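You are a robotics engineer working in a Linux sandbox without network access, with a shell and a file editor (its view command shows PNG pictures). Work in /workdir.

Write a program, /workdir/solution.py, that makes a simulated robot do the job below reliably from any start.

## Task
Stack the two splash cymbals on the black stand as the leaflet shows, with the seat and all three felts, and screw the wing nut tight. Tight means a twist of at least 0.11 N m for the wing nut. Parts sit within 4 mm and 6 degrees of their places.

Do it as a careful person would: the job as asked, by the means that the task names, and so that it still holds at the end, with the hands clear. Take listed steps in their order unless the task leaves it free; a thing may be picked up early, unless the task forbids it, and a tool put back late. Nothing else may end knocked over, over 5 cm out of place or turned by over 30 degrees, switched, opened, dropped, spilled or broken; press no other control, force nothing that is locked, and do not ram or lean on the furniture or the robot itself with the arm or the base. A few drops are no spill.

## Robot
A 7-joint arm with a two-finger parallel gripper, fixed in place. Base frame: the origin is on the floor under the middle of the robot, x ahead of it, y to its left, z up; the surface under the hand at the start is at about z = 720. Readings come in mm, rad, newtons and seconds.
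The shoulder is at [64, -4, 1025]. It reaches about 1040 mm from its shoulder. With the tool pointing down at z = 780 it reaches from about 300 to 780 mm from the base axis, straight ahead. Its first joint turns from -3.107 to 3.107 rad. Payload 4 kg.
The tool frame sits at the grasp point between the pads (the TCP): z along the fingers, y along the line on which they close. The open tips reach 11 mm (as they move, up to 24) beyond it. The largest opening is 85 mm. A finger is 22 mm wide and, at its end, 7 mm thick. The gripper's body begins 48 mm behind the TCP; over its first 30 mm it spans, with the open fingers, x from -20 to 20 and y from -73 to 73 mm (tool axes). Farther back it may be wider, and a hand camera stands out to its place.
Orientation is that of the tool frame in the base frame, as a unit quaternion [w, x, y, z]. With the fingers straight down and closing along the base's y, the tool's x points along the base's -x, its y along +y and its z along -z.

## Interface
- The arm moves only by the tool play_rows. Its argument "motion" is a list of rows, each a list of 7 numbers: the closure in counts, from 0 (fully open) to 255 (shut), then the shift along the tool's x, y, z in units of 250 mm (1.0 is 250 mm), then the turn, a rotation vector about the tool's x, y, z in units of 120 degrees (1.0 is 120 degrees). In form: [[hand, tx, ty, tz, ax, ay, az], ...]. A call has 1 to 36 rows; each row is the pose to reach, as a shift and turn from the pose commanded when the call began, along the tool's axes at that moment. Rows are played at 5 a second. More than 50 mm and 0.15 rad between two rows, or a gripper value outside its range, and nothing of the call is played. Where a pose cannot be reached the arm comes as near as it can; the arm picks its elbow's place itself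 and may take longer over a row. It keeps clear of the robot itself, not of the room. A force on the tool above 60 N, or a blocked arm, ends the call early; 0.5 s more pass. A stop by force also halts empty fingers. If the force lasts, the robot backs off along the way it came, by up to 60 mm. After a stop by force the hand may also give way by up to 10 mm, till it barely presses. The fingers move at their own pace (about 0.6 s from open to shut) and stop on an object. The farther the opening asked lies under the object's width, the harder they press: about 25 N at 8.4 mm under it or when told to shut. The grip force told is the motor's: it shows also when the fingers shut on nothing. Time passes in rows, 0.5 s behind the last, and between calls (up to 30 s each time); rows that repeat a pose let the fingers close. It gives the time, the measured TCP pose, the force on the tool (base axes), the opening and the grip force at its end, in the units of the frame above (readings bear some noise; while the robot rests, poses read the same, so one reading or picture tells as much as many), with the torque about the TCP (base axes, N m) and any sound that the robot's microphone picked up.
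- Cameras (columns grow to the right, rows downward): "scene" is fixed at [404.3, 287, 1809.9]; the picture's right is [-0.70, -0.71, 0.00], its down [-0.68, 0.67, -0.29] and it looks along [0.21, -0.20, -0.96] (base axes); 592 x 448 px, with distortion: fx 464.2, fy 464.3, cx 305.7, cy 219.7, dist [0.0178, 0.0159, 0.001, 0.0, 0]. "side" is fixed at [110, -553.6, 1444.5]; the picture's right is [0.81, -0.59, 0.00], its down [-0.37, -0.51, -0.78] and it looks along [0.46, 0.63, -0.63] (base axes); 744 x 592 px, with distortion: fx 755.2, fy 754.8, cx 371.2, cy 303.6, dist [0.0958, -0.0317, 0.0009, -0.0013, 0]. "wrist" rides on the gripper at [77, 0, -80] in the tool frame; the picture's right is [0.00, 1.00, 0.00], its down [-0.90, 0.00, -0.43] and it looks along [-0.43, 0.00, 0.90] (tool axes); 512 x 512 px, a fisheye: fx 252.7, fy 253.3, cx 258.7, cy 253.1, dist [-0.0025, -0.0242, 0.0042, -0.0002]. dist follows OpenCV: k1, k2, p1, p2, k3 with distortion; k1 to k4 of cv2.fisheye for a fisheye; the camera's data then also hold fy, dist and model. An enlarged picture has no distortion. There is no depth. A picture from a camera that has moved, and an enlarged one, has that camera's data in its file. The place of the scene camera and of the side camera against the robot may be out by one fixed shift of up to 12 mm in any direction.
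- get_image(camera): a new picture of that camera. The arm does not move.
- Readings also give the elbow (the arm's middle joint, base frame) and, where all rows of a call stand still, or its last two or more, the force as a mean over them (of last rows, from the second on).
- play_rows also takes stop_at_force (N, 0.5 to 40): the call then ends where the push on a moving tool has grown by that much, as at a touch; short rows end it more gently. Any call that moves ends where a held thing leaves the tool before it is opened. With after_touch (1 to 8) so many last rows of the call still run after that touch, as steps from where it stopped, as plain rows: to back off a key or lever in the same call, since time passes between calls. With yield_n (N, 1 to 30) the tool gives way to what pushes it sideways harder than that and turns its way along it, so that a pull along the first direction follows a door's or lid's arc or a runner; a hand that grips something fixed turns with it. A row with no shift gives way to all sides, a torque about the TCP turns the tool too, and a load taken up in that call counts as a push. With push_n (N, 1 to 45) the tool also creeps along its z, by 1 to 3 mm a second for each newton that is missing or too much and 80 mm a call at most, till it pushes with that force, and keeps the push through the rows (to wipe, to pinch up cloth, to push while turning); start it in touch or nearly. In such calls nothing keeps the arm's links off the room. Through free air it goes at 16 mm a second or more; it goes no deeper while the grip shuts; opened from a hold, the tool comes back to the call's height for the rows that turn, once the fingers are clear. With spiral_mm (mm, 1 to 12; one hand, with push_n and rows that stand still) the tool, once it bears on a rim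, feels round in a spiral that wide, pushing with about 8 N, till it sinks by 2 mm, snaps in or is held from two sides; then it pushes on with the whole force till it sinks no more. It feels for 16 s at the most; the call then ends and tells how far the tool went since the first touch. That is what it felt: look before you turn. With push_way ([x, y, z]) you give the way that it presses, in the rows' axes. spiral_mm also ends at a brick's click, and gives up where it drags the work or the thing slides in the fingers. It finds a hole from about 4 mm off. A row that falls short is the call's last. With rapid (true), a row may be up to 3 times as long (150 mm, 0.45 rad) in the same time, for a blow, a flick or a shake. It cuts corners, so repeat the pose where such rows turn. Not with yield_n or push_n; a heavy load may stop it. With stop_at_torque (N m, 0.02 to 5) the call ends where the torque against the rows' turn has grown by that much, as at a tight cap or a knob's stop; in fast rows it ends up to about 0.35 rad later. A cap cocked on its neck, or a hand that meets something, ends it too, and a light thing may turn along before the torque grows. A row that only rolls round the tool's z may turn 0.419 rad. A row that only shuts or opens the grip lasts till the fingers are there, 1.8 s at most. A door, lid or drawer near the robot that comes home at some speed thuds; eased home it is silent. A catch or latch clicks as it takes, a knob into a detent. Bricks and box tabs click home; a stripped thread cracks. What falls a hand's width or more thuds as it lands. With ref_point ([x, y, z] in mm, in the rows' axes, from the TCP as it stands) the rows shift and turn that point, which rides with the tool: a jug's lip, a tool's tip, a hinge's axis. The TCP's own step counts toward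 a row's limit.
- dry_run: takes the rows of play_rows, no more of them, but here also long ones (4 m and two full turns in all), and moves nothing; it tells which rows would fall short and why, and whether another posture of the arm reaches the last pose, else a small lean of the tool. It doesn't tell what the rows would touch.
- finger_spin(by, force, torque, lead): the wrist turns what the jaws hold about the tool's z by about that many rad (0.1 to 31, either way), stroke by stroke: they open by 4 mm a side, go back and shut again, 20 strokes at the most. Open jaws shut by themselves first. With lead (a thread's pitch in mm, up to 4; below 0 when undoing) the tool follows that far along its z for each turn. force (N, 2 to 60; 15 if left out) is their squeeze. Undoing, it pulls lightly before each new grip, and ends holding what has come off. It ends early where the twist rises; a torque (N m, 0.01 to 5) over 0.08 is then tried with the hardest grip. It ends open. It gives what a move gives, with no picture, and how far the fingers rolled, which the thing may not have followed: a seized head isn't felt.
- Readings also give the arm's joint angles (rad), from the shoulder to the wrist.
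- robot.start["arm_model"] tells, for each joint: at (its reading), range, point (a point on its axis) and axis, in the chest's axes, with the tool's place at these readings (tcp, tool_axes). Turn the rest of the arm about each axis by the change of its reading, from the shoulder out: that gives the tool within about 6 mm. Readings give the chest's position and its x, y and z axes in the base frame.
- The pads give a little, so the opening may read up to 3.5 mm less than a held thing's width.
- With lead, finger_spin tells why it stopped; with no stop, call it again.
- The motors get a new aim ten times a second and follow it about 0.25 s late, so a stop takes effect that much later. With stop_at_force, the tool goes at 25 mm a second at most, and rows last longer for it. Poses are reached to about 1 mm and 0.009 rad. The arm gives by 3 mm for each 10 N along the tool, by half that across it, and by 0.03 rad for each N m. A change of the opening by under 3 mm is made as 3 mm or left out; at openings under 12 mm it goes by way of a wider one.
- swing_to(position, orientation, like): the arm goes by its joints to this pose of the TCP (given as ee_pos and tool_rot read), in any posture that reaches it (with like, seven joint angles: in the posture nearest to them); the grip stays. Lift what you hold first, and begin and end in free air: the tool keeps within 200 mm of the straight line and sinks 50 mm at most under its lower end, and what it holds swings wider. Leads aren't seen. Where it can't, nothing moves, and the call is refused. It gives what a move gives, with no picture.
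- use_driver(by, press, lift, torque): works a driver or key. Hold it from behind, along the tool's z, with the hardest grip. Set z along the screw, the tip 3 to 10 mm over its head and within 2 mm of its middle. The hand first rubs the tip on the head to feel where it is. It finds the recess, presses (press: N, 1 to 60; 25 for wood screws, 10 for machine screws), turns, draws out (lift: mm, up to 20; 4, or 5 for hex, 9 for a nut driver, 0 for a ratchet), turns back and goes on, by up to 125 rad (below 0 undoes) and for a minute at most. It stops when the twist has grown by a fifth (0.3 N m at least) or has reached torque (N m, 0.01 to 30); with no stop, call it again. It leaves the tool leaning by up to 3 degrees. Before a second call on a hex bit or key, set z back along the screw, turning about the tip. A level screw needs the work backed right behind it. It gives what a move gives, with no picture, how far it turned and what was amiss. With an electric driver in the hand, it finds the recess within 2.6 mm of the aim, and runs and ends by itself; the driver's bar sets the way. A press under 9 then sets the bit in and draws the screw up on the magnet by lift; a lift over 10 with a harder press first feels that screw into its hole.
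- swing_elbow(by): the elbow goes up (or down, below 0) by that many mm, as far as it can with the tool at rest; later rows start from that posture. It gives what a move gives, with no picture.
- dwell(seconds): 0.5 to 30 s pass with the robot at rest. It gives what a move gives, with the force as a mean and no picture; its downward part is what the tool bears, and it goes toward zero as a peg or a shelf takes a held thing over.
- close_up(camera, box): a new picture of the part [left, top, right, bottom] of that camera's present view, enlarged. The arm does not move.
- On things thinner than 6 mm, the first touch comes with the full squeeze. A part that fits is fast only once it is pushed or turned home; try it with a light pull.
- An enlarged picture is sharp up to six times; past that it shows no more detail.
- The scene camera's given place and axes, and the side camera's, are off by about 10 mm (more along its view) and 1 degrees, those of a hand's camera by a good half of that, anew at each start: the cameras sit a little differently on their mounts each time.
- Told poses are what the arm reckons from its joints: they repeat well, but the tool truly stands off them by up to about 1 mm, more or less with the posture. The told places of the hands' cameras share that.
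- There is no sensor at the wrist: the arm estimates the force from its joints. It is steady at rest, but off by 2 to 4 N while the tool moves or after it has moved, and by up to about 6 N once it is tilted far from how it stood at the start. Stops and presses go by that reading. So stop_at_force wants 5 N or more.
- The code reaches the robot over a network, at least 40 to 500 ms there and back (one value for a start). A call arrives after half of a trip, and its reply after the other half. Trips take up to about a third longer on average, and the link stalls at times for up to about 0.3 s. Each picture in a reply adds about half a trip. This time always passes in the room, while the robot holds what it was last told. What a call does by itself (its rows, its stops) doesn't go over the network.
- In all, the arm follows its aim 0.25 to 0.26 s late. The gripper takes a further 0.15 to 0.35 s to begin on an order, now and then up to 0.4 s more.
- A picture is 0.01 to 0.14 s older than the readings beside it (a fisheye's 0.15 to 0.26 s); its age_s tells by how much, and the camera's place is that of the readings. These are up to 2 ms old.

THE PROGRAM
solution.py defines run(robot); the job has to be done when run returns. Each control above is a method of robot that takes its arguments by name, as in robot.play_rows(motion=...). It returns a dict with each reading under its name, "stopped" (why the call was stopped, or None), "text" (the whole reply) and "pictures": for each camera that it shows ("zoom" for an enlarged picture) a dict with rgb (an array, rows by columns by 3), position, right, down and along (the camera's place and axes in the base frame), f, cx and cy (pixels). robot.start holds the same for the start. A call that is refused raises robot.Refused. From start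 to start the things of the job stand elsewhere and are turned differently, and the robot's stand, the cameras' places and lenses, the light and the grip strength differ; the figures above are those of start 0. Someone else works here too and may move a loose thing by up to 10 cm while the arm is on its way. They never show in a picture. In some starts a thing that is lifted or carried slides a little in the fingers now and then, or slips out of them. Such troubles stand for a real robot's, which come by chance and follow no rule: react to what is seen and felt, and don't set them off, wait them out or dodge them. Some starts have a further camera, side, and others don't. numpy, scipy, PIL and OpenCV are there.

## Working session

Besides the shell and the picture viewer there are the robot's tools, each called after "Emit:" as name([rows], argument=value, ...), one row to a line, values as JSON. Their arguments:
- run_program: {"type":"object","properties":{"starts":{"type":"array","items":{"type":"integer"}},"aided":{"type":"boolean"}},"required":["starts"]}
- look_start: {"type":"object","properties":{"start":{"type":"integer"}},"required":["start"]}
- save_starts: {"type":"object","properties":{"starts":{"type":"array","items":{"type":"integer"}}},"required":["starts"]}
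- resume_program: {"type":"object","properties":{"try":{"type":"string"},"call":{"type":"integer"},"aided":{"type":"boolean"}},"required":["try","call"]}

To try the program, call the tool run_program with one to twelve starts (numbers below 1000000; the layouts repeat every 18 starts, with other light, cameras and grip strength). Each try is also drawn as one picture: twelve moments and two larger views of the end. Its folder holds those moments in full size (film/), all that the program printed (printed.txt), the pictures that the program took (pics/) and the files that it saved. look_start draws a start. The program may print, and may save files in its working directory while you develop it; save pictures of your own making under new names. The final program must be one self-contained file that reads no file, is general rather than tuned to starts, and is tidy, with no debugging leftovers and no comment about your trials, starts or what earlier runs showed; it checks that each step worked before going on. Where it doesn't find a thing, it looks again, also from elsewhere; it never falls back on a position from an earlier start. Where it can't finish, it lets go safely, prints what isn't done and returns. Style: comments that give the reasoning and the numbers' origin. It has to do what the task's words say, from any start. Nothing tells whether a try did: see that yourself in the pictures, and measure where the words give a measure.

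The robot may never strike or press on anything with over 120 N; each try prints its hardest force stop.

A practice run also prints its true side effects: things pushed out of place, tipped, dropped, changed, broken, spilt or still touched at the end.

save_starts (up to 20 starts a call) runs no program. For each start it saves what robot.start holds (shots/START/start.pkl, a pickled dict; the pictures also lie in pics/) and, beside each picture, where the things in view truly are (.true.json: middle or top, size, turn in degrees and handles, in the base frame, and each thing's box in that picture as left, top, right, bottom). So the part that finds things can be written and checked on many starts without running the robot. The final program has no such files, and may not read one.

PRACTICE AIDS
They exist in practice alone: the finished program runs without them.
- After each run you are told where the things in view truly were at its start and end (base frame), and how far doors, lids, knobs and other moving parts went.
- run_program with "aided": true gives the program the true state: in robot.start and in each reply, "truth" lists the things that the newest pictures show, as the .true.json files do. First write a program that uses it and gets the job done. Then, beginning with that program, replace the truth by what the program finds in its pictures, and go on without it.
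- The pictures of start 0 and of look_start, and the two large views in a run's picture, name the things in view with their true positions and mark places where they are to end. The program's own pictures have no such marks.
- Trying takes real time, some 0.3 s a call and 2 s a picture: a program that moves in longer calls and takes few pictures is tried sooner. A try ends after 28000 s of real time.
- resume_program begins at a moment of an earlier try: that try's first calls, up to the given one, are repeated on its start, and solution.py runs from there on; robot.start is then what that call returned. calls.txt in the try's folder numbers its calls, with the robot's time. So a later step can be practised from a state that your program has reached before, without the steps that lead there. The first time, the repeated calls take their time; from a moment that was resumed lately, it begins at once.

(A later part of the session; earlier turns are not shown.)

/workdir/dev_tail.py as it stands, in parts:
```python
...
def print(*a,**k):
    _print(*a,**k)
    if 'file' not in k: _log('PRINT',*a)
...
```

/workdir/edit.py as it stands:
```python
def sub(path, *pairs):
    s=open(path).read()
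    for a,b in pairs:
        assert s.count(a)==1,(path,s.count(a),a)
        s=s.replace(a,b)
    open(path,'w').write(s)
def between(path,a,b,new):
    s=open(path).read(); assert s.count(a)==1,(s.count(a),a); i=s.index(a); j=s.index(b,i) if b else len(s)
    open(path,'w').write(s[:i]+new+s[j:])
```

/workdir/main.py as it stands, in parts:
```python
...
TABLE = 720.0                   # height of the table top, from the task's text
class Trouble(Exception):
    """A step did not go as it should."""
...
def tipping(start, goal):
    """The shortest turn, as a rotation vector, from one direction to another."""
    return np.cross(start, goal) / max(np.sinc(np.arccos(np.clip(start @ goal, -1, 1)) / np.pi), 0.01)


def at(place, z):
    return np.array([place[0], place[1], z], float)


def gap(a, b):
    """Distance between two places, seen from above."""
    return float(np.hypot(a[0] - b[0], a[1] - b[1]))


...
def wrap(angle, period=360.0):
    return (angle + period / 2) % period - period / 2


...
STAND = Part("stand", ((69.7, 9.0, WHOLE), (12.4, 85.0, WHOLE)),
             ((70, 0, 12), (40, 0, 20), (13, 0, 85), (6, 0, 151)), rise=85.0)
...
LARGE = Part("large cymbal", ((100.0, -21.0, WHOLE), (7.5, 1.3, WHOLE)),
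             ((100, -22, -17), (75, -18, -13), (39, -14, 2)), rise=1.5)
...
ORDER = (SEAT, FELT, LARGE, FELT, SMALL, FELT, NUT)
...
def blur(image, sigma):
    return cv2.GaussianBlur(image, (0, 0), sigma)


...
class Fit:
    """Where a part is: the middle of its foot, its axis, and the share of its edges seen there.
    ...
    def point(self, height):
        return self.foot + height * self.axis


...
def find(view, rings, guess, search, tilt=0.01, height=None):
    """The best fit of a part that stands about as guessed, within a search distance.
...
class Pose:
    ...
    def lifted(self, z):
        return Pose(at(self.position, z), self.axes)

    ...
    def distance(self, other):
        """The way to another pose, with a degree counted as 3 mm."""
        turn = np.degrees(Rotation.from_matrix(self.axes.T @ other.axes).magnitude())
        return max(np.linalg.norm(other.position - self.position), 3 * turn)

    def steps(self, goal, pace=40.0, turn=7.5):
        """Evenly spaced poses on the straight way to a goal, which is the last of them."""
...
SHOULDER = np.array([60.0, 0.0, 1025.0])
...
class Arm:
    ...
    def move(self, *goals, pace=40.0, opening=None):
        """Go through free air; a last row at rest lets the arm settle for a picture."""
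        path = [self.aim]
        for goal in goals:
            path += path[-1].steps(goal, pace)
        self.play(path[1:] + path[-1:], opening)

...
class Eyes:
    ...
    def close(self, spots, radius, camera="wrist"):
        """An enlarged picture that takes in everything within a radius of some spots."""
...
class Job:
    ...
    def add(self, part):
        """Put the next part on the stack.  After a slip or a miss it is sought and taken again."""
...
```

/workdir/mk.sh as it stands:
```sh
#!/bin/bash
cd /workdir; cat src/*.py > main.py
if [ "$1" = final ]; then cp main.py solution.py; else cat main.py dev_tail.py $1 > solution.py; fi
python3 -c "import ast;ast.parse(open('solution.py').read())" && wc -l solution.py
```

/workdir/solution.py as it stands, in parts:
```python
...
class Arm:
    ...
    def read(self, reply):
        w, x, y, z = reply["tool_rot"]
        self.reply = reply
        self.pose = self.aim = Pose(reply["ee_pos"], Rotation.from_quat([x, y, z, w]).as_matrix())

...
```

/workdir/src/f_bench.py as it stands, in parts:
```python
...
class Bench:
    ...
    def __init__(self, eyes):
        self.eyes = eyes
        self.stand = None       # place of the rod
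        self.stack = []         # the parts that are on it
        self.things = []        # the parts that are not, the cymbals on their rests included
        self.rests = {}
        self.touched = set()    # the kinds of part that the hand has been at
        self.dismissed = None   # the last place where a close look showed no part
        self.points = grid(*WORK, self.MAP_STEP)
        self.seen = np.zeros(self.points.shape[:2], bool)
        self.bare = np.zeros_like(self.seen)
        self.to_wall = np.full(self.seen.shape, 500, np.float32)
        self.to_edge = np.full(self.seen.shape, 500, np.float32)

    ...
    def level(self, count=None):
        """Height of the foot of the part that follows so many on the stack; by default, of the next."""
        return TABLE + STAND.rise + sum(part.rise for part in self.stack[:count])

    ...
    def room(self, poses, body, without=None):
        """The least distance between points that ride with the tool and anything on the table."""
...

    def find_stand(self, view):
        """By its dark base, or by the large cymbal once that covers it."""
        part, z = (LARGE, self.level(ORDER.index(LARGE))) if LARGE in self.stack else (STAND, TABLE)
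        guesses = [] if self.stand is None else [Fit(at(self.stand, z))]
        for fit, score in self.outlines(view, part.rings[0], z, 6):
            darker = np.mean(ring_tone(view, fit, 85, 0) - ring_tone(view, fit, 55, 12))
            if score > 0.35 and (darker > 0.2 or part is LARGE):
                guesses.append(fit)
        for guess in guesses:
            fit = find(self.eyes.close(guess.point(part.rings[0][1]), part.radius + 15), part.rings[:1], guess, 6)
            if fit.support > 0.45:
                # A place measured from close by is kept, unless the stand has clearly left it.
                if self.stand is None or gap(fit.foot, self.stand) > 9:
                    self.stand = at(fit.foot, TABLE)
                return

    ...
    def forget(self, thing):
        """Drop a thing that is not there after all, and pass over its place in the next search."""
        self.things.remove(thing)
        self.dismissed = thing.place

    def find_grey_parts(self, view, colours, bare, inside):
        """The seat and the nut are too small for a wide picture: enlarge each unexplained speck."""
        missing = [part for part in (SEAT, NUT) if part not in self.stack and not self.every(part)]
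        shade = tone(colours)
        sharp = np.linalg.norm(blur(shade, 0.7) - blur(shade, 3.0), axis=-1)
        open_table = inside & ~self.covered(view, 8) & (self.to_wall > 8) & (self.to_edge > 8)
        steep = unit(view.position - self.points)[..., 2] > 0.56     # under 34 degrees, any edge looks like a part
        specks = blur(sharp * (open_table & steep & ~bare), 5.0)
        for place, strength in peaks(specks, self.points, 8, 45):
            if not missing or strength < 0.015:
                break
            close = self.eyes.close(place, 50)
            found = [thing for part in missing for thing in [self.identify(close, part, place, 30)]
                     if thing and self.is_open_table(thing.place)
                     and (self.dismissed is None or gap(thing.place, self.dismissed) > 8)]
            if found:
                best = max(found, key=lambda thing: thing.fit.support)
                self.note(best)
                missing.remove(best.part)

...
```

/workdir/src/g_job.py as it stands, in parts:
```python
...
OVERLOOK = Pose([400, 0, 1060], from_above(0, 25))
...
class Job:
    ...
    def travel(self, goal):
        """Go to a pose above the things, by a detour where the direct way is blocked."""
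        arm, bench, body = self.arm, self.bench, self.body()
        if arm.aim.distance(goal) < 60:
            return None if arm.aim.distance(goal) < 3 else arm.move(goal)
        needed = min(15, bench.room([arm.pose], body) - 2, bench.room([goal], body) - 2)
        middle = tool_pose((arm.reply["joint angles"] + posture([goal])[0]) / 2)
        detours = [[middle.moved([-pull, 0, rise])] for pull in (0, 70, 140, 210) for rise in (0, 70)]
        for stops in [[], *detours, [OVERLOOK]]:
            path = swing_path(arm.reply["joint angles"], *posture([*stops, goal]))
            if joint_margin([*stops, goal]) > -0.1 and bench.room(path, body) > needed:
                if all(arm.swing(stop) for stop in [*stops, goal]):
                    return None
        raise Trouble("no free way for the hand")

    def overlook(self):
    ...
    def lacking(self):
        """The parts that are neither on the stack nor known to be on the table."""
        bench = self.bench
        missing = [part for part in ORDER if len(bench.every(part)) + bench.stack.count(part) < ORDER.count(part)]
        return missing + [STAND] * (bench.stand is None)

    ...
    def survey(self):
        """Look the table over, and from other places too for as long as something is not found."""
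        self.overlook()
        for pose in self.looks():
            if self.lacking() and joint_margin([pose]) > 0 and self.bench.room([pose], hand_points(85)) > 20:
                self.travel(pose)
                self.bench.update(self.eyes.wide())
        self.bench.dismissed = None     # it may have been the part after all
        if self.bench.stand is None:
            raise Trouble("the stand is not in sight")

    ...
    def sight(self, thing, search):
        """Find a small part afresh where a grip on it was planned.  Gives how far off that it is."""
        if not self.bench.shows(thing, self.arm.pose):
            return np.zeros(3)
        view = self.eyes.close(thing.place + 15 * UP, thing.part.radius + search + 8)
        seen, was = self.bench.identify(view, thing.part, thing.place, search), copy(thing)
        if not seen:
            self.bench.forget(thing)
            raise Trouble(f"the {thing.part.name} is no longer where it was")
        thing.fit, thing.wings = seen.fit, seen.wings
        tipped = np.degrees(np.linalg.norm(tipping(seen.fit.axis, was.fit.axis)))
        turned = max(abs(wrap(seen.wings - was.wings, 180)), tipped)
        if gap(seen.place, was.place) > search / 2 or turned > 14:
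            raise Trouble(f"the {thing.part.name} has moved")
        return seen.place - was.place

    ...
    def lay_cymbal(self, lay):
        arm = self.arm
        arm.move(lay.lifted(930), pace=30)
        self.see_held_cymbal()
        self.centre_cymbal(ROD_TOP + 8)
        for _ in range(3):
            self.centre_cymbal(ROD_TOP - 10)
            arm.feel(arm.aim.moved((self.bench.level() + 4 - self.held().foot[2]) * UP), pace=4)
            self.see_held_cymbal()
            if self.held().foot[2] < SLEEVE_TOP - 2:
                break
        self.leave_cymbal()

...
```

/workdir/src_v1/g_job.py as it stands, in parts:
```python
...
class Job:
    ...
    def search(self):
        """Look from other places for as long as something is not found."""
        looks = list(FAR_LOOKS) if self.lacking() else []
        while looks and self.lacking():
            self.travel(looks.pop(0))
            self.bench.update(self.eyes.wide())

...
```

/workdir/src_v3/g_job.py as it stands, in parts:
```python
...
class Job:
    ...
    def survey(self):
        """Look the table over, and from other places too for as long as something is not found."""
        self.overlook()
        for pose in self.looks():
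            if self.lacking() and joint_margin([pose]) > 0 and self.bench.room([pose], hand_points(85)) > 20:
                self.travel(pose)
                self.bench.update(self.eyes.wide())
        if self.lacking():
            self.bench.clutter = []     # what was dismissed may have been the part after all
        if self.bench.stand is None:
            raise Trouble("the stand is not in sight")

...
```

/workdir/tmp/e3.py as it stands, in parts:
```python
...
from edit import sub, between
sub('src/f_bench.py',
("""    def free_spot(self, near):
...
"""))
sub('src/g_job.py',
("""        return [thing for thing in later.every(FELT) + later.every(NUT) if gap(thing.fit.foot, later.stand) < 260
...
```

View /workdir/tmp/m.png

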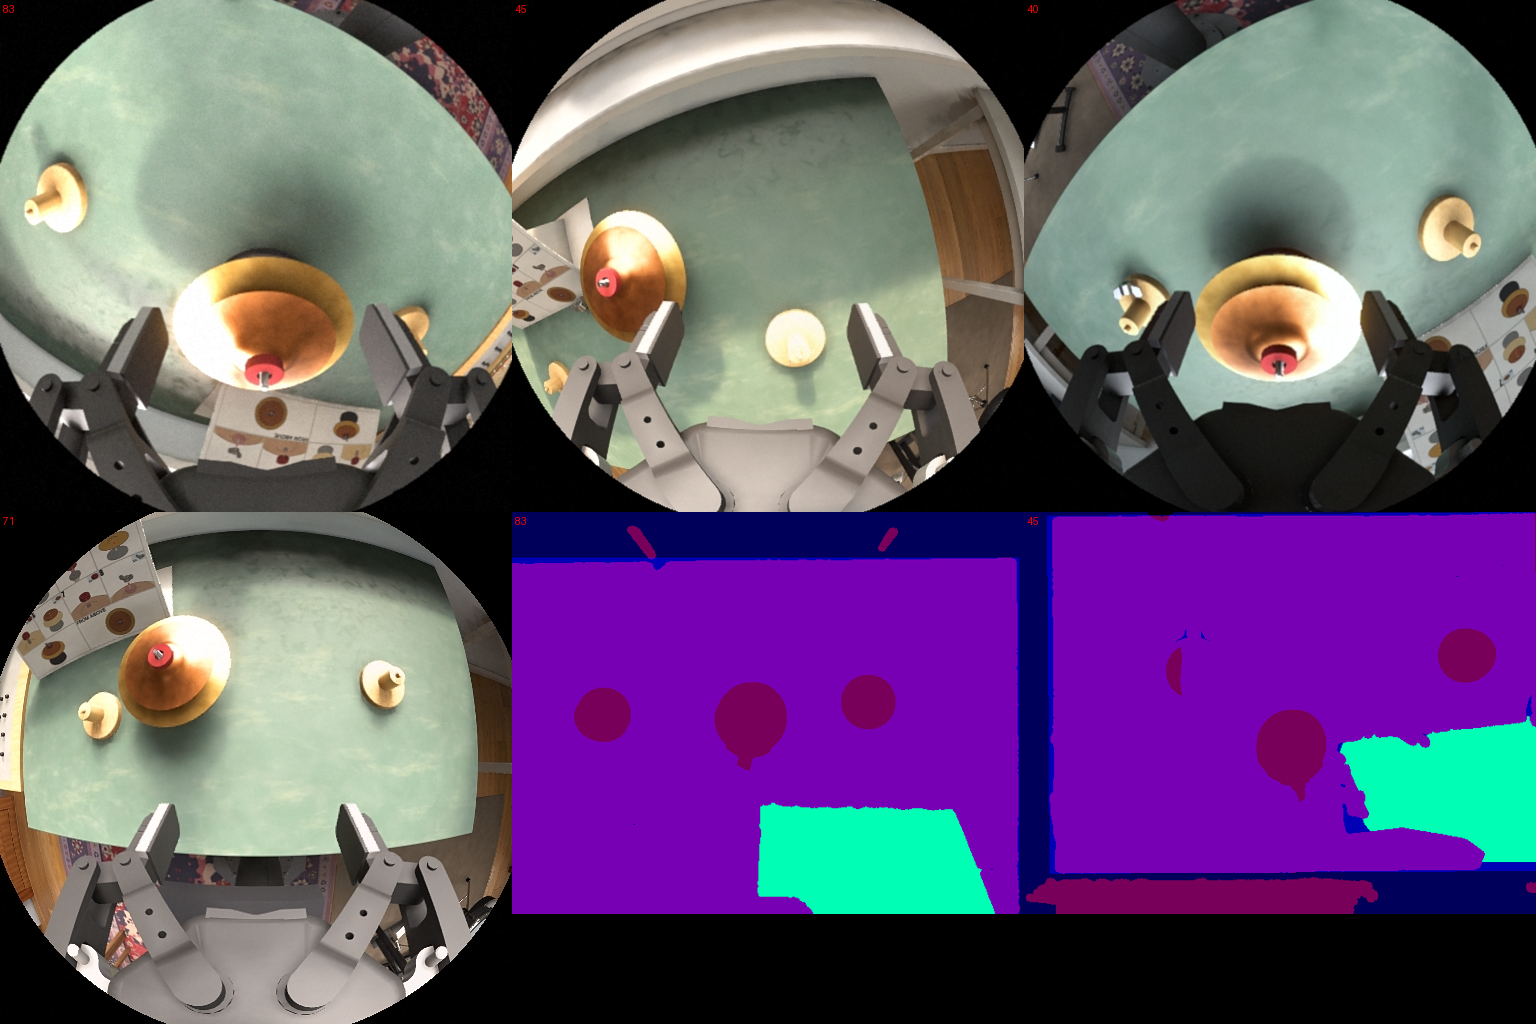

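```bash
cd /workdir && python3 - <<'E'
from edit import sub
sub('src/f_bench.py',
("""and pass over its place in the next search.\"\"\"
        self.things.remove(thing)
        self.dismissed = thing.place
""","""and pass over its place in the next searches.\"\"\"
        self.things.remove(thing)
        self.dismissed = [*self.dismissed[-2:], thing.place]
"""),
("        self.dismissed = None   # the last place where a close look showed no part\n",
 "        self.dismissed = []     # the last places where a close look showed no part\n"),
("""        specks = blur(sharp * (open_table & steep & ~bare), 5.0)
""","""        in_reach = np.linalg.norm(self.points - at(SHOULDER, TABLE), axis=-1) < 880
        specks = blur(sharp * (open_table & steep & in_reach & ~bare), 5.0)
"""),
("""                     and (self.dismissed is None or gap(thing.place, self.dismissed) > 8)]
""","""                     and all(gap(thing.place, spot) > 8 for spot in self.dismissed)]
"""))
sub('src/g_job.py',
("""        self.bench.dismissed = None     # it may have been the part after all
""","""        if self.lacking():
            self.bench.dismissed = []       # one of them may have been the part after all
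"""),
("""        raise Trouble("no free way for the hand")
""","""        # With the elbow far out to one side a swing sinks low, whereas rows keep to a straight line.
        if arm.aim.distance(OVERLOOK) < 60 or bench.room(arm.aim.steps(OVERLOOK), body) < needed:
            raise Trouble("no free way for the hand")
        arm.move(OVERLOOK)
        return self.travel(goal)
"""),
("""        tipped = np.degrees(np.linalg.norm(tipping(seen.fit.axis, was.fit.axis)))
        turned = max(abs(wrap(seen.wings - was.wings, 180)), tipped)
        if gap(seen.place, was.place) > search / 2 or turned > 14:
""","""        tipped = np.degrees(np.linalg.norm(tipping(seen.fit.axis, was.fit.axis)))
        if gap(seen.place, was.place) > search - 3 or abs(wrap(seen.wings - was.wings, 180)) > 14 or tipped > 22:
"""))
E
cat cym.py; python3 cym.py 024 026 | cut -c1-170 | head -50
```

```text
import re,sys,glob,numpy as np
for f in sorted(sum([glob.glob(f'runs/{p}*/log.txt') for p in sys.argv[1:]],[])):
    L=open(f).read().split('\n'); on=False; out=[]; slip='S' if any('left the tool' in l for l in L) else ' '
    for i,l in enumerate(L):
        m=re.search(r'#\d+ (\S+) (\d+).* p (\[.*?\]) F.* w (\S+) (\S+)',l)
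        if m:
            p=np.array(eval(m.group(3))); who=m.group(1)
            if who.startswith('lift_cymbal<') and m.group(2)=='11': on=True; name=None; out.append('| F%2.0f'%float(m.group(5))); k=0
            if who.startswith('grip'): on=False
            new=True
        t=re.search(r'TRUE (large|small) splash cymbal (\[.*?\]) tilt (\S+)',l)
        if on and t and new:
            c=np.array(eval(t.group(2))); d=np.linalg.norm(c-p)
            if name is None and d<110: name=t.group(1)
            if t.group(1)==name and k<5: out.append('%3.0f/%-2s'%(d,t.group(3))); new=False; k+=1
    print(f[5:16].replace('start',''),slip,' '.join(out))
024_70   | F34  99/12  99/13  99/13  99/9   99/9  | F34  72/15  71/15  71/15  71/10  71/10
024_71 S | F23  97/11  98/13  98/13  98/9   98/9  | F23  73/15  73/16  73/16  76/10  76/10
024_74   | F30  94/12  94/13  94/13  94/9   94/9  | F29  74/14  75/16  75/16  74/10  75/10
024_76   | F15  98/12  98/13  97/13  98/9   98/9  | F15  72/15  71/16  72/16  71/11  72/10
024_82   | F24 100/12 100/13  99/13  99/9   99/9  | F24  71/15  70/16  69/15  70/10  70/10
024_83 S | F31 100/12 100/13 101/13 101/9  101/9  | F31  69/15  69/15  69/15  69/10  68/10
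024_84   | F14  99/12 100/13  99/13 100/9   99/9  | F14  71/15  71/16  71/16  71/10  71/10
024_85   | F28  97/12  97/13  97/13  97/9   97/9  | F28  73/15  73/15  74/15  74/10  73/10
024_86   | F25 102/12 102/14 102/13 102/9  102/9  | F24  72/14  71/16  71/16  71/10  72/10
024_87   | F26  98/12  98/13  98/13 102/9  101/9  | F27  71/15  71/16  72/15  72/10  72/10
024_88 S | F23  95/12  96/13  95/13  95/9   96/9  | F24  74/14  74/16  74/16  73/10  74/10
024_89   | F24 100/12 100/13 100/13 100/9  100/9  | F24  72/15  71/16  72/16  72/10  72/10
026_40   | F37  97/12  97/13  96/13  97/9   97/9  | F38  71/15  71/15  72/15  71/10  71/10
026_42 S | F21  97/12  97/13  97/13  97/9   96/9  | F21  72/15  72/16  72/16  71/10  71/10
026_44 S | F32  99/12  99/13 100/13 100/9  100/9  | F32  74/14  73/16  73/16  73/10  74/10
026_45   | F32  99/12  98/13  99/13  99/9   99/9  | F31  74/15  74/16  74/15  73/10  74/10
026_71 S | F23  91/11  91/13  91/13  91/9   91/9  | F23  77/14  77/16  82/16  81/10  81/10
026_76 S | F15  98/12  98/14 104/14 107/10 106/10 | F15  72/15  72/15  71/15  72/11  72/11
026_83 S | F31 100/12 101/13 100/13 107/9  106/9  | F31  68/15  68/16  68/15  72/10  72/10
026_87 S | F27  96/13  97/12  96/12  96/8   96/8  | F27  73/15  73/16  73/16  74/10  74/10
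```

```bash
cd /workdir && python3 cym.py 020 021 022 023 025 | awk '{s=$0; n=gsub(/\|/,"|"); print}' | python3 -c "
import sys,re
for l in sys.stdin:
    for seg in l.split('|')[1:]:
        d=[int(x) for x in re.findall(r'(\d+)/',seg)]
        if d and (max(d)-d[0]>4 or len(d)<5): print(l[:8],seg.strip())
"; f=runs/022_start60/log.txt; n=$(grep -n "left the tool" $f | head -1 | cut -d: -f1); sed -n "$((n-9)),$((n+5))p" $f | grep -v "TEXT\|FIND\|close_up" | tr -s ' ' | cut -c1-160
```

```text
021_43 S F16  71/15  71/16  72/15  77/10  77/10
021_44 S F32  75/14  74/16  75/16  81/11  81/11
021_49   F27  95/12  95/13  95/13  95/9  100/9
021_52   F37  74/15  74/15  74/15  78/10  79/10
022_60 S F18  98/12  98/13 100/13 133/63
022_63   F16  95/12  96/13  96/13 103/10 103/9
023_76 S F15  98/12  97/13  97/13 104/10 104/10
023_77 S F32 100/12 100/13 100/13 106/9  107/9
023_77 S F32  71/15  71/15  70/15  77/10  77/10
 111.1 #61 feel<lift_cymbal<add 7 {'stop_at_force': 8} p [542.4, 441.4, 792.4] F [0.1, -0.3, -0.5] Tz 0.19 w 59.9 0.0 q3/7 0.04 2.211 
 115.8 #63 lift_cymbal<add<run 11 p [542.3, 441.3, 792.0] F [0.2, -0.3, -0.2] Tz 0.21 w 1.6 17.8 q3/7 0.04 2.21 
 115.8 TRUE large splash cymbal [630.0, 398.0, 783.0] tilt 12 yaw -126.0 [748.0, 818.0]
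 117.7 #64 move<lift_cymbal<add 6 p [542.7, 440.6, 816.2] F [1.1, -0.4, -4.0] Tz 0.07 w 1.6 18.2 q3/7 0.038 2.217 
 117.7 TRUE large splash cymbal [630.0, 398.0, 805.0] tilt 13 yaw -126.0 [768.0, 843.0]
 120.0 #65 move<lift_cymbal<add 8 p [542.9, 441.4, 940.0] F [1.2, -1.1, -3.7] Tz 0.17 w 1.6 17.8 q3/7 0.023 2.34 
 120.0 TRUE large splash cymbal [632.0, 398.0, 928.0] tilt 13 yaw -126.0 [890.0, 967.0]
 123.0 #66 move<lay_cymbal<add 12 p [556.8, 121.6, 930.1] F [2.0, -0.2, -1.3] Tz 0.09 w 0.0 19.4 q3/7 0.199 1.55 STOP stopped in row 12: the held thing left the
 123.0 TRUE cymbal seat [642.0, 74.0, 828.0] tilt 0 yaw 169.0 [805.0, 851.0]
 123.0 TRUE cymbal felt [642.0, 74.0, 820.0] tilt 0 yaw -11.0 [813.0, 826.0]
 123.0 TRUE large splash cymbal [585.0, 61.0, 815.0] tilt 63 yaw 38.0 [706.0, 923.0]
 123.0 PRINT With the large cymbal: stopped in row 12: the held thing left the tool; the commanded pose is now the measured one. Looking again.
 124.3 #67 grip<withdraw<add 3 p [556.8, 121.6, 930.2] F [1.6, 0.3, -1.1] Tz 0.06 w 0.0 20.1 q3/7 0.199 1.552 
```

```bash
cd /workdir && ./mk.sh final && cat src/d_calib.py && awk 'length>120{print FILENAME": "FNR": "length}' solution.py; python3 -m pyflakes solution.py 2>&1 | head; python3 - <<'E'
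import ast,re,collections
s=open('solution.py').read(); t=ast.parse(s)
names=[n.name for n in ast.walk(t) if isinstance(n,(ast.FunctionDef,ast.ClassDef))]
names+=[x.id for n in t.body if isinstance(n,ast.Assign) for g in n.targets for x in ast.walk(g) if isinstance(x,ast.Name)]
names+=list({n.attr for n in ast.walk(t) if isinstance(n,ast.Attribute) and isinstance(n.ctx,ast.Store)})
print([n for n in names if len(re.findall(r'\b'+n+r'\b',s))<2])
E
grep -n -i "trial\|start [0-9]\|earlier\|debug\|truth\|todo" solution.py
```

```text
1663 solution.py

# ---------------------------------------------------------------- the table and the hand camera

WORK = (np.array([640.0, 0.0, TABLE]), (440, 560))     # middle and half size of what the arm reaches


def bare_table(colours, inside, step):
    """Where a plan view shows nothing but the table: smooth, and about as green as most of it."""
    shade = tone(blur(colours, 1.0))
    rough = np.sqrt(sum((np.gradient(shade, axis=k) ** 2).sum(-1) for k in (0, 1))) / step
    green = shade[..., 1] - shade[..., 0]
    smooth = inside & (rough < 0.02)
    usual = np.median(green[smooth & (green > np.percentile(green[smooth], 40))])
    return smooth & (green > usual - 0.11)


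def table_matches(first, second, step=1.5, size=32, slack=8):
    """Pairs of table points at which two views show the same patch of the marbling."""
    points = grid(WORK[0], (360, 400), step)
    grain, clean = [], []
    for view in (first, second):
        colours, inside = view.plan(points)
        bare = cv2.erode(bare_table(colours, inside, step).astype(np.uint8), disc(6 / step))
        light = np.log(colours.sum(-1) + 30)
        weight = bare.astype(np.float32)
        smooth = [blur(light * weight, s) / (blur(weight, s) + 1e-6) for s in (1.0, 4.0)]
        grain.append((smooth[0] - smooth[1]) * weight)
        clean.append(weight)
    pairs = []
    for i in range(slack, points.shape[0] - size - slack, size // 2):
        for j in range(slack, points.shape[1] - size - slack, size // 2):
            patch = np.s_[i:i + size, j:j + size]
            if min(clean[0][patch].mean(), clean[1][patch].mean()) < 0.9:
                continue
            around = grain[1][i - slack:i + size + slack, j - slack:j + size + slack]
            match = cv2.matchTemplate(around, grain[0][patch], cv2.TM_CCOEFF_NORMED)
            a, b = np.unravel_index(match.argmax(), match.shape)
            if match[a, b] < 0.55 or not (0 < a < 2 * slack and 0 < b < 2 * slack):
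                continue
            slope = np.array([match[a + 1, b] - match[a - 1, b], match[a, b + 1] - match[a, b - 1]]) / 2
            mixed = (match[a + 1, b + 1] - match[a + 1, b - 1] - match[a - 1, b + 1] + match[a - 1, b - 1]) / 4
            curve = np.array([[match[a + 1, b] + match[a - 1, b] - 2 * match[a, b], mixed],
                              [mixed, match[a, b + 1] + match[a, b - 1] - 2 * match[a, b]]])
            if np.linalg.eigvalsh(curve)[1] > -0.02:
                continue
            shift = np.array([a, b]) - slack - np.linalg.solve(curve, slope)
            here = points[patch].mean((0, 1))
            pairs.append([here, here + step * np.array([*shift, 0])])
    return np.reshape(pairs, (-1, 2, 3))


def calibrate(pictures):
    """The hand camera's mount: the one with which all pictures put the marbling in the same place."""
    mount = np.zeros(6)
    spread = np.r_[[6.0] * 3, np.radians([0.7] * 3)]       # what the task says it may be off by
    for slack in (12, 4):
        views = [View(p, mount) for p in pictures]
        seen = []
        for i, j in zip(*np.triu_indices(len(views), 1)):
            pairs = table_matches(views[i], views[j], slack=slack)
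            seen.append([(k, (pairs[:, n] - views[k].position) @ views[k].axes) for n, k in enumerate((i, j))])

        def misfit(trial):
            moved = [View(p, trial) for p in pictures]
            apart = []
            for both in seen:
                ends = []
                for k, rays in both:
                    rays = rays @ moved[k].axes.T
                    ends.append(rays[:, :2] * (TABLE - moved[k].position[2]) / rays[:, 2:] + moved[k].position[:2])
                apart.append((ends[0] - ends[1]).ravel())
            return np.concatenate([*apart, 0.3 * trial / spread])

        for scale in (3.0, 0.5):
            mount = least_squares(misfit, mount, x_scale=spread, loss="cauchy", f_scale=scale).x
    return mount
python3.13: No module named pyflakes
[]
499:        def misfit(trial):
500:            moved = [View(p, trial) for p in pictures]
508:            return np.concatenate([*apart, 0.3 * trial / spread])
```

```bash
cd /workdir && sed -i 's/def misfit(trial)/def misfit(guess)/; s/View(p, trial)/View(p, guess)/; s/0.3 \* trial/0.3 * guess/' src/d_calib.py && cat > tmp/mover.py <<'E'
import re,glob,numpy as np
for f in sorted(glob.glob('runs/02[0-6]_start*/log.txt')):
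    first={}; said=set()
    for l in open(f):
        m=re.match(r'\s*(\S+)\s+TRUE (cymbal stand|leaflet|large splash cymbal|small splash cymbal) (\[.*?\]) tilt (\d+)',l)
        if m:
            p=np.array(eval(m.group(3))); k=m.group(2); first.setdefault(k,p)
            if np.hypot(*(p-first[k])[:2])>12 and abs(p[2]-first[k][2])<2 and int(m.group(4))<3 and k not in said:
                said.add(k); print(f[5:16],k,'t',m.group(1),(p-first[k]).round())
E
python3 tmp/mover.py; grep -h "no longer where" runs/02[1-4]_start*/log.txt | awk '{print $1,$5,$6}' | sort -n | head -12 | tr '\n' ';'
```

```text
021_start52 cymbal stand t 25.6 [-85. -34.   1.]
026_start71 cymbal stand t 25.7 [32. 79.  1.]
026_start87 cymbal stand t 17.4 [34. 43.  1.]
40.9 seat: the;40.9 seat: the;74.1 felt: the;84.1 felt: the;114.8 felt: the;175.8 felt: the;195.4 felt: the;198.4 felt: the;211.1 felt: the;223.0 felt: the;266.9 wing nut:;305.1 felt: the;
```

```bash
cd /workdir && python3 - <<'E'
from edit import sub
sub('src/f_bench.py',
("""    def find_stand(self, view):
        \"\"\"By its dark base, or by the large cymbal once that covers it.\"\"\"
        part, z = (LARGE, self.level(ORDER.index(LARGE))) if LARGE in self.stack else (STAND, TABLE)
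""","""    def landmark(self):
        \"\"\"What shows the stand's place, and its height: the dark base, or the large cymbal once that covers it.\"\"\"
        return (LARGE, self.level(ORDER.index(LARGE))) if LARGE in self.stack else (STAND, TABLE)

    def look_at_stand(self, place):
        part, z = self.landmark()
        guess = Fit(at(place, z))
        return find(self.eyes.close(guess.point(part.rings[0][1]), part.radius + 15), part.rings[:1], guess, 6)

    def find_stand(self, view):
        part, z = self.landmark()
"""),
("""        guesses = [] if self.stand is None else [Fit(at(self.stand, z))]
""","""        places = [] if self.stand is None else [self.stand]
"""),
("""                guesses.append(fit)
        for guess in guesses:
            fit = find(self.eyes.close(guess.point(part.rings[0][1]), part.radius + 15), part.rings[:1], guess, 6)
""","""                places.append(fit.foot)
        for place in places:
            fit = self.look_at_stand(place)
"""))
sub('src/g_job.py',
("""        arm.move(lay.lifted(930), pace=30)
""","""        arm.move(lay.lifted(930), pace=30)
        self.bench.look_at_stand(self.bench.stand)
"""))
E
./mk.sh
```

```text
1770 solution.py
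```

Emit:
run_program(starts=[90,91,92,93,94,95,96,97,98,99,100,101], aided=true)

```text
start 90: the program ran to its end; ended at 785 s after 366 calls; force stops 0; side effects: none; picture: runs/027_start90/film.png
truly, at the start (base frame, mm): cymbal stand middle [690.0, 80.0, 795.0], turned -91.0 degrees; cymbal seat middle [670.0, 208.0, 743.0], turned -92.0 degrees; cymbal felt middle [495.0, -203.0, 726.0], turned 57.0 degrees; large splash cymbal middle [677.0, 344.0, 780.0], turned -65.0 degrees; cymbal felt middle [743.0, -56.0, 726.0], turned 140.0 degrees; small splash cymbal middle [714.0, -256.0, 781.0], turned -92.0 degrees; cymbal felt middle [561.0, -40.0, 726.0], turned -74.0 degrees; wing nut middle [633.0, -94.0, 732.0], turned -151.0 degrees; cymbal rest middle [714.0, -256.0, 760.0], turned -92.0 degrees
truly, at the end (base frame, mm): cymbal stand middle [691.0, 81.0, 795.0], turned -91.0 degrees; cymbal seat middle [691.0, 81.0, 828.0], turned -149.0 degrees; cymbal felt middle [691.0, 81.0, 819.0], turned 91.0 degrees; large splash cymbal middle [690.0, 81.0, 815.0], turned -65.0 degrees; cymbal felt middle [691.0, 81.0, 847.0], turned 164.0 degrees; small splash cymbal middle [690.0, 80.0, 831.0], turned -92.0 degrees; cymbal felt middle [690.0, 81.0, 833.0], turned -62.0 degrees; wing nut middle [691.0, 81.0, 866.0], turned 43.0 degrees
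With the felt: the felt is no longer where it was.  Looking again.
The stack is complete and the wing nut is tight.

start 91: the program ran to its end; ended at 850 s after 376 calls; force stops 0; side effects: none; picture: runs/027_start91/film.png
truly, at the start (base frame, mm): cymbal stand middle [686.0, -6.0, 795.0], turned -91.0 degrees; cymbal seat middle [842.0, -46.0, 743.0], turned -98.0 degrees; cymbal felt middle [629.0, 109.0, 726.0], turned -11.0 degrees; large splash cymbal middle [608.0, 271.0, 780.0], turned -79.0 degrees; cymbal felt middle [475.0, 0.0, 726.0], turned -177.0 degrees; small splash cymbal middle [765.0, -236.0, 781.0], turned -70.0 degrees; cymbal felt middle [484.0, 90.0, 726.0], turned 114.0 degrees; wing nut middle [618.0, -318.0, 732.0], turned -57.0 degrees; cymbal rest middle [608.0, 271.0, 760.0], turned -79.0 degrees; leaflet middle [870.0, 356.0, 853.0], turned -95.0 degrees
truly, at the end (base frame, mm): cymbal stand middle [687.0, -6.0, 795.0], turned -92.0 degrees; cymbal seat middle [687.0, -6.0, 828.0], turned -117.0 degrees; cymbal felt middle [687.0, -5.0, 847.0], turned -23.0 degrees; large splash cymbal middle [687.0, -6.0, 815.0], turned -84.0 degrees; cymbal felt middle [687.0, -5.0, 819.0], turned 179.0 degrees; small splash cymbal middle [687.0, -6.0, 831.0], turned -43.0 degrees; cymbal felt middle [687.0, -6.0, 833.0], turned 104.0 degrees; wing nut middle [687.0, -6.0, 866.0], turned 162.0 degrees
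The stack is complete and the wing nut is tight.

start 92: the program ran to its end; ended at 715 s after 323 calls; force stops 0; side effects: none; picture: runs/027_start92/film.png
truly, at the start (base frame, mm): cymbal stand middle [599.0, -30.0, 795.0], turned 130.0 degrees; cymbal seat middle [450.0, 62.0, 743.0], turned 169.0 degrees; cymbal felt middle [468.0, -171.0, 726.0], turned 17.0 degrees; large splash cymbal middle [586.0, 341.0, 780.0], turned -67.0 degrees; cymbal felt middle [595.0, -181.0, 726.0], turned 98.0 degrees; small splash cymbal middle [628.0, -275.0, 781.0], turned -90.0 degrees; cymbal felt middle [629.0, 200.0, 726.0], turned -172.0 degrees; wing nut middle [444.0, -98.0, 732.0], turned -23.0 degrees; cymbal rest middle [628.0, -275.0, 760.0], turned -90.0 degrees
truly, at the end (base frame, mm): cymbal stand middle [598.0, -30.0, 795.0], turned 130.0 degrees; cymbal seat middle [598.0, -30.0, 828.0], turned 159.0 degrees; cymbal felt middle [598.0, -30.0, 833.0], turned 40.0 degrees; large splash cymbal middle [598.0, -29.0, 815.0], turned -87.0 degrees; cymbal felt middle [598.0, -30.0, 819.0], turned 127.0 degrees; small splash cymbal middle [598.0, -30.0, 831.0], turned -86.0 degrees; cymbal felt middle [598.0, -30.0, 847.0], turned 163.0 degrees; wing nut middle [598.0, -30.0, 866.0], turned -165.0 degrees
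The stack is complete and the wing nut is tight.

start 93: the program ran to its end; ended at 660 s after 379 calls; force stops 0; side effects: none; picture: runs/027_start93/film.png
truly, at the start (base frame, mm): cymbal stand middle [651.0, -36.0, 795.0], turned 41.0 degrees; cymbal seat middle [441.0, 173.0, 743.0], turned 175.0 degrees; cymbal felt middle [601.0, 115.0, 726.0], turned -105.0 degrees; large splash cymbal middle [544.0, 279.0, 780.0], turned -93.0 degrees; cymbal felt middle [486.0, -22.0, 726.0], turned -144.0 degrees; small splash cymbal middle [496.0, -301.0, 781.0], turned -72.0 degrees; cymbal felt middle [627.0, -220.0, 726.0], turned -175.0 degrees; wing nut middle [388.0, -60.0, 732.0], turned 84.0 degrees; cymbal rest middle [544.0, 279.0, 760.0], turned -93.0 degrees
truly, at the end (base frame, mm): cymbal stand middle [651.0, -36.0, 795.0], turned 41.0 degrees; cymbal seat middle [652.0, -36.0, 828.0], turned 156.0 degrees; cymbal felt middle [652.0, -36.0, 833.0], turned 179.0 degrees; large splash cymbal middle [651.0, -37.0, 815.0], turned -108.0 degrees; cymbal felt middle [651.0, -36.0, 819.0], turned -155.0 degrees; small splash cymbal middle [652.0, -37.0, 831.0], turned -62.0 degrees; cymbal felt middle [652.0, -35.0, 848.0], turned -136.0 degrees; wing nut middle [651.0, -36.0, 867.0], turned 86.0 degrees; cymbal rest middle [544.0, 279.0, 760.0], turned -93.0 degrees
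With the felt: the felt has moved.  Looking again.
The stack is complete and the wing nut is tight.

start 94: the program ran to its end; ended at 733 s after 358 calls; force stops 0; side effects: none; picture: runs/027_start94/film.png
truly, at the start (base frame, mm): cymbal stand middle [681.0, -7.0, 795.0], turned -95.0 degrees; cymbal seat middle [761.0, 128.0, 743.0], turned 107.0 degrees; cymbal felt middle [848.0, -40.0, 726.0], turned 19.0 degrees; large splash cymbal middle [717.0, 258.0, 780.0], turned -116.0 degrees; cymbal felt middle [545.0, 9.0, 726.0], turned -102.0 degrees; small splash cymbal middle [587.0, -208.0, 781.0], turned -96.0 degrees; cymbal felt middle [573.0, 208.0, 726.0], turned -6.0 degrees; wing nut middle [689.0, 141.0, 732.0], turned 153.0 degrees; cymbal rest middle [587.0, -208.0, 760.0], turned -96.0 degrees
truly, at the end (base frame, mm): cymbal stand middle [680.0, -8.0, 795.0], turned -95.0 degrees; cymbal seat middle [680.0, -7.0, 828.0], turned 59.0 degrees; cymbal felt middle [680.0, -8.0, 819.0], turned 47.0 degrees; large splash cymbal middle [679.0, -8.0, 815.0], turned -116.0 degrees; cymbal felt middle [680.0, -8.0, 833.0], turned 101.0 degrees; small splash cymbal middle [679.0, -8.0, 831.0], turned -97.0 degrees; cymbal felt middle [680.0, -8.0, 848.0], turned -29.0 degrees; wing nut middle [680.0, -8.0, 867.0], turned 140.0 degrees; cymbal rest middle [587.0, -208.0, 760.0], turned -96.0 degrees
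The stack is complete and the wing nut is tight.

start 95: the program ran to its end; ended at 652 s after 352 calls; force stops 0; side effects: none; picture: runs/027_start95/film.png
truly, at the start (base frame, mm): cymbal stand middle [713.0, -32.0, 795.0], turned 106.0 degrees; cymbal seat middle [858.0, -122.0, 743.0], turned -100.0 degrees; cymbal felt middle [715.0, -161.0, 726.0], turned 95.0 degrees; large splash cymbal middle [732.0, 275.0, 780.0], turned -100.0 degrees; cymbal felt middle [534.0, -222.0, 726.0], turned 152.0 degrees; small splash cymbal middle [793.0, -330.0, 781.0], turned -101.0 degrees; cymbal felt middle [561.0, 18.0, 726.0], turned 112.0 degrees; wing nut middle [647.0, -217.0, 732.0], turned 53.0 degrees; cymbal rest middle [732.0, 275.0, 760.0], turned -100.0 degrees
truly, at the end (base frame, mm): cymbal stand middle [713.0, -32.0, 795.0], turned 106.0 degrees; cymbal seat middle [712.0, -32.0, 828.0], turned 39.0 degrees; cymbal felt middle [711.0, -32.0, 847.0], turned 93.0 degrees; large splash cymbal middle [712.0, -31.0, 815.0], turned -101.0 degrees; cymbal felt middle [712.0, -32.0, 819.0], turned 179.0 degrees; small splash cymbal middle [711.0, -32.0, 831.0], turned -101.0 degrees; cymbal felt middle [712.0, -32.0, 833.0], turned 116.0 degrees; wing nut middle [713.0, -32.0, 866.0], turned 169.0 degrees
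The stack is complete and the wing nut is tight.

start 96: the program ran to its end; ended at 534 s after 780 calls; force stops 0; side effects: none; picture: runs/027_start96/film.png
truly, at the start (base frame, mm): cymbal stand middle [642.0, 75.0, 795.0], turned -103.0 degrees; cymbal seat middle [476.0, 37.0, 743.0], turned 171.0 degrees; cymbal felt middle [414.0, -95.0, 726.0], turned -23.0 degrees; large splash cymbal middle [630.0, 398.0, 780.0], turned -126.0 degrees; cymbal felt middle [479.0, -98.0, 726.0], turned -3.0 degrees; small splash cymbal middle [700.0, -224.0, 781.0], turned -78.0 degrees; cymbal felt middle [576.0, 242.0, 726.0], turned -25.0 degrees; wing nut middle [642.0, -99.0, 732.0], turned 129.0 degrees; cymbal rest middle [630.0, 398.0, 760.0], turned -126.0 degrees
truly, at the end (base frame, mm): cymbal stand middle [642.0, 75.0, 795.0], turned -103.0 degrees; cymbal seat middle [484.0, 55.0, 733.0], turned 82.0 degrees; cymbal felt middle [414.0, -95.0, 726.0], turned -23.0 degrees; large splash cymbal middle [630.0, 398.0, 780.0], turned -126.0 degrees; cymbal felt middle [479.0, -98.0, 726.0], turned -3.0 degrees; small splash cymbal middle [700.0, -224.0, 781.0], turned -78.0 degrees; cymbal felt middle [576.0, 242.0, 726.0], turned -25.0 degrees; wing nut middle [642.0, -99.0, 732.0], turned 129.0 degrees
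With the seat: stopped in row 7: the held thing left the tool; the commanded pose is now the measured one.  Looking again.
With the seat: no seat is in sight and in reach.  Looking again.
With the seat: no seat is in sight and in reach.  Looking again.
With the seat: no seat is in sight and in reach.  Looking again.
With the seat: no seat is in sight and in reach.  Looking again.
With the seat: no seat is in sight and in reach.  Looking again.
With the seat: no seat is in sight and in reach.  Looking again.
With the seat: no seat is in sight and in reach.  Looking again.
With the seat: no seat is in sight and in reach.  Looking again.
With the seat: no seat is in sight and in reach.  Looking again.
With the seat: no seat is in sight and in reach.  Looking again.
With the seat: no seat is in sight and in reach.  Looking again.
With the seat: no seat is in sight and in reach.  Looking again.
With the seat: no seat is in sight and in reach.  Looking again.
With the seat: no seat is in sight and in reach.  Looking again.
Stopped: the seat could not be put on.  Not in place: seat, felt, large cymbal, felt, small cymbal, felt, wing nut.  The wing nut is not tight.

start 97: the program ran to its end; ended at 633 s after 360 calls; force stops 0; side effects: none; picture: runs/027_start97/film.png
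truly, at the start (base frame, mm): cymbal stand middle [721.0, 21.0, 795.0], turned -75.0 degrees; cymbal seat middle [532.0, 287.0, 743.0], turned 95.0 degrees; cymbal felt middle [654.0, -151.0, 726.0], turned 170.0 degrees; large splash cymbal middle [666.0, 321.0, 780.0], turned -111.0 degrees; cymbal felt middle [738.0, -150.0, 726.0], turned -6.0 degrees; small splash cymbal middle [841.0, -268.0, 781.0], turned -89.0 degrees; cymbal felt middle [737.0, 193.0, 726.0], turned -162.0 degrees; wing nut middle [891.0, 19.0, 732.0], turned 173.0 degrees
truly, at the end (base frame, mm): cymbal stand middle [720.0, 20.0, 795.0], turned -75.0 degrees; cymbal seat middle [720.0, 20.0, 828.0], turned 67.0 degrees; cymbal felt middle [720.0, 20.0, 819.0], turned 177.0 degrees; large splash cymbal middle [720.0, 20.0, 815.0], turned -115.0 degrees; cymbal felt middle [720.0, 21.0, 847.0], turned -6.0 degrees; small splash cymbal middle [719.0, 20.0, 831.0], turned -91.0 degrees; cymbal felt middle [720.0, 20.0, 833.0], turned -164.0 degrees; wing nut middle [720.0, 20.0, 866.0], turned 20.0 degrees
With the wing nut: stopped in row 6: the held thing left the tool; the commanded pose is now the measured one.  Looking again.
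The stack is complete and the wing nut is tight.

start 98: the program ran to its end; ended at 724 s after 363 calls; force stops 0; side effects: none; picture: runs/027_start98/film.png
truly, at the start (base frame, mm): cymbal stand middle [633.0, 9.0, 795.0], turned -93.0 degrees; cymbal seat middle [468.0, -88.0, 743.0], turned 169.0 degrees; cymbal felt middle [604.0, 246.0, 726.0], turned 46.0 degrees; large splash cymbal middle [498.0, 246.0, 780.0], turned -72.0 degrees; cymbal felt middle [782.0, -108.0, 726.0], turned -118.0 degrees; small splash cymbal middle [570.0, -287.0, 781.0], turned -92.0 degrees; cymbal felt middle [675.0, -133.0, 726.0], turned 83.0 degrees; wing nut middle [333.0, -193.0, 732.0], turned 66.0 degrees; cymbal rest middle [570.0, -287.0, 760.0], turned -92.0 degrees
truly, at the end (base frame, mm): cymbal stand middle [633.0, 9.0, 795.0], turned -93.0 degrees; cymbal seat middle [633.0, 9.0, 828.0], turned 179.0 degrees; cymbal felt middle [633.0, 9.0, 833.0], turned 34.0 degrees; large splash cymbal middle [632.0, 8.0, 815.0], turned -98.0 degrees; cymbal felt middle [633.0, 9.0, 847.0], turned -125.0 degrees; small splash cymbal middle [632.0, 9.0, 831.0], turned -82.0 degrees; cymbal felt middle [633.0, 9.0, 819.0], turned 82.0 degrees; wing nut middle [633.0, 9.0, 866.0], turned 29.0 degrees; cymbal rest middle [498.0, 246.0, 760.0], turned -72.0 degrees
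The stack is complete and the wing nut is tight.

start 99: the program ran to its end; ended at 630 s after 291 calls; force stops 0; side effects: none; picture: runs/027_start99/film.png
truly, at the start (base frame, mm): cymbal stand middle [711.0, 27.0, 795.0], turned -98.0 degrees; cymbal seat middle [455.0, 236.0, 743.0], turned 101.0 degrees; cymbal felt middle [564.0, 67.0, 726.0], turned -95.0 degrees; large splash cymbal middle [517.0, 408.0, 780.0], turned -97.0 degrees; cymbal felt middle [555.0, -39.0, 726.0], turned 130.0 degrees; small splash cymbal middle [548.0, -189.0, 781.0], turned -81.0 degrees; cymbal felt middle [469.0, 30.0, 726.0], turned 131.0 degrees; wing nut middle [378.0, -103.0, 732.0], turned 129.0 degrees; cymbal rest middle [548.0, -189.0, 760.0], turned -81.0 degrees
truly, at the end (base frame, mm): cymbal stand middle [711.0, 27.0, 795.0], turned -98.0 degrees; cymbal seat middle [711.0, 27.0, 828.0], turned 69.0 degrees; cymbal felt middle [710.0, 27.0, 847.0], turned 125.0 degrees; large splash cymbal middle [709.0, 28.0, 815.0], turned -112.0 degrees; cymbal felt middle [710.0, 27.0, 833.0], turned 101.0 degrees; small splash cymbal middle [710.0, 27.0, 831.0], turned -82.0 degrees; cymbal felt middle [710.0, 27.0, 819.0], turned 133.0 degrees; wing nut middle [711.0, 27.0, 866.0], turned -14.0 degrees; cymbal rest middle [548.0, -189.0, 760.0], turned -81.0 degrees
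The stack is complete and the wing nut is tight.

start 100: the program ran to its end; ended at 610 s after 331 calls; force stops 0; side effects: none; picture: runs/027_start100/film.png
truly, at the start (base frame, mm): cymbal stand middle [689.0, -7.0, 795.0], turned 108.0 degrees; cymbal seat middle [718.0, 137.0, 743.0], turned -99.0 degrees; cymbal felt middle [464.0, -188.0, 726.0], turned 125.0 degrees; large splash cymbal middle [582.0, 310.0, 780.0], turned -97.0 degrees; cymbal felt middle [458.0, -53.0, 726.0], turned 167.0 degrees; small splash cymbal middle [751.0, -214.0, 781.0], turned -65.0 degrees; cymbal felt middle [632.0, -147.0, 726.0], turned -70.0 degrees; wing nut middle [511.0, 112.0, 732.0], turned -124.0 degrees
truly, at the end (base frame, mm): cymbal stand middle [689.0, -7.0, 795.0], turned 108.0 degrees; cymbal seat middle [689.0, -8.0, 828.0], turned -36.0 degrees; cymbal felt middle [688.0, -9.0, 833.0], turned 158.0 degrees; large splash cymbal middle [688.0, -7.0, 815.0], turned -127.0 degrees; cymbal felt middle [690.0, -8.0, 819.0], turned 175.0 degrees; small splash cymbal middle [688.0, -8.0, 831.0], turned -64.0 degrees; cymbal felt middle [689.0, -7.0, 847.0], turned 26.0 degrees; wing nut middle [689.0, -7.0, 866.0], turned 59.0 degrees
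With the seat: the held thing left the tool; the commanded pose is now the measured one.  Looking again.
The stack is complete and the wing nut is tight.

start 101: the program ran to its end; ended at 638 s after 328 calls; force stops 0; side effects: none; picture: runs/027_start101/film.png
truly, at the start (base frame, mm): cymbal stand middle [651.0, -36.0, 795.0], turned -97.0 degrees; cymbal seat middle [480.0, -145.0, 743.0], turned -117.0 degrees; cymbal felt middle [487.0, 35.0, 726.0], turned -144.0 degrees; large splash cymbal middle [620.0, 219.0, 780.0], turned -109.0 degrees; cymbal felt middle [835.0, -122.0, 726.0], turned 157.0 degrees; small splash cymbal middle [638.0, -361.0, 781.0], turned -101.0 degrees; cymbal felt middle [788.0, 81.0, 726.0], turned -139.0 degrees; wing nut middle [670.0, -194.0, 732.0], turned 111.0 degrees; cymbal rest middle [638.0, -361.0, 760.0], turned -101.0 degrees
truly, at the end (base frame, mm): cymbal stand middle [652.0, -36.0, 795.0], turned -97.0 degrees; cymbal seat middle [652.0, -36.0, 828.0], turned -100.0 degrees; cymbal felt middle [651.0, -36.0, 819.0], turned -131.0 degrees; large splash cymbal middle [651.0, -35.0, 815.0], turned -113.0 degrees; cymbal felt middle [651.0, -36.0, 833.0], turned 53.0 degrees; small splash cymbal middle [652.0, -36.0, 831.0], turned -96.0 degrees; cymbal felt middle [652.0, -36.0, 848.0], turned 110.0 degrees; wing nut middle [652.0, -36.0, 867.0], turned 167.0 degrees; cymbal rest middle [620.0, 219.0, 760.0], turned -109.0 degrees
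The stack is complete and the wing nut is tight.
```

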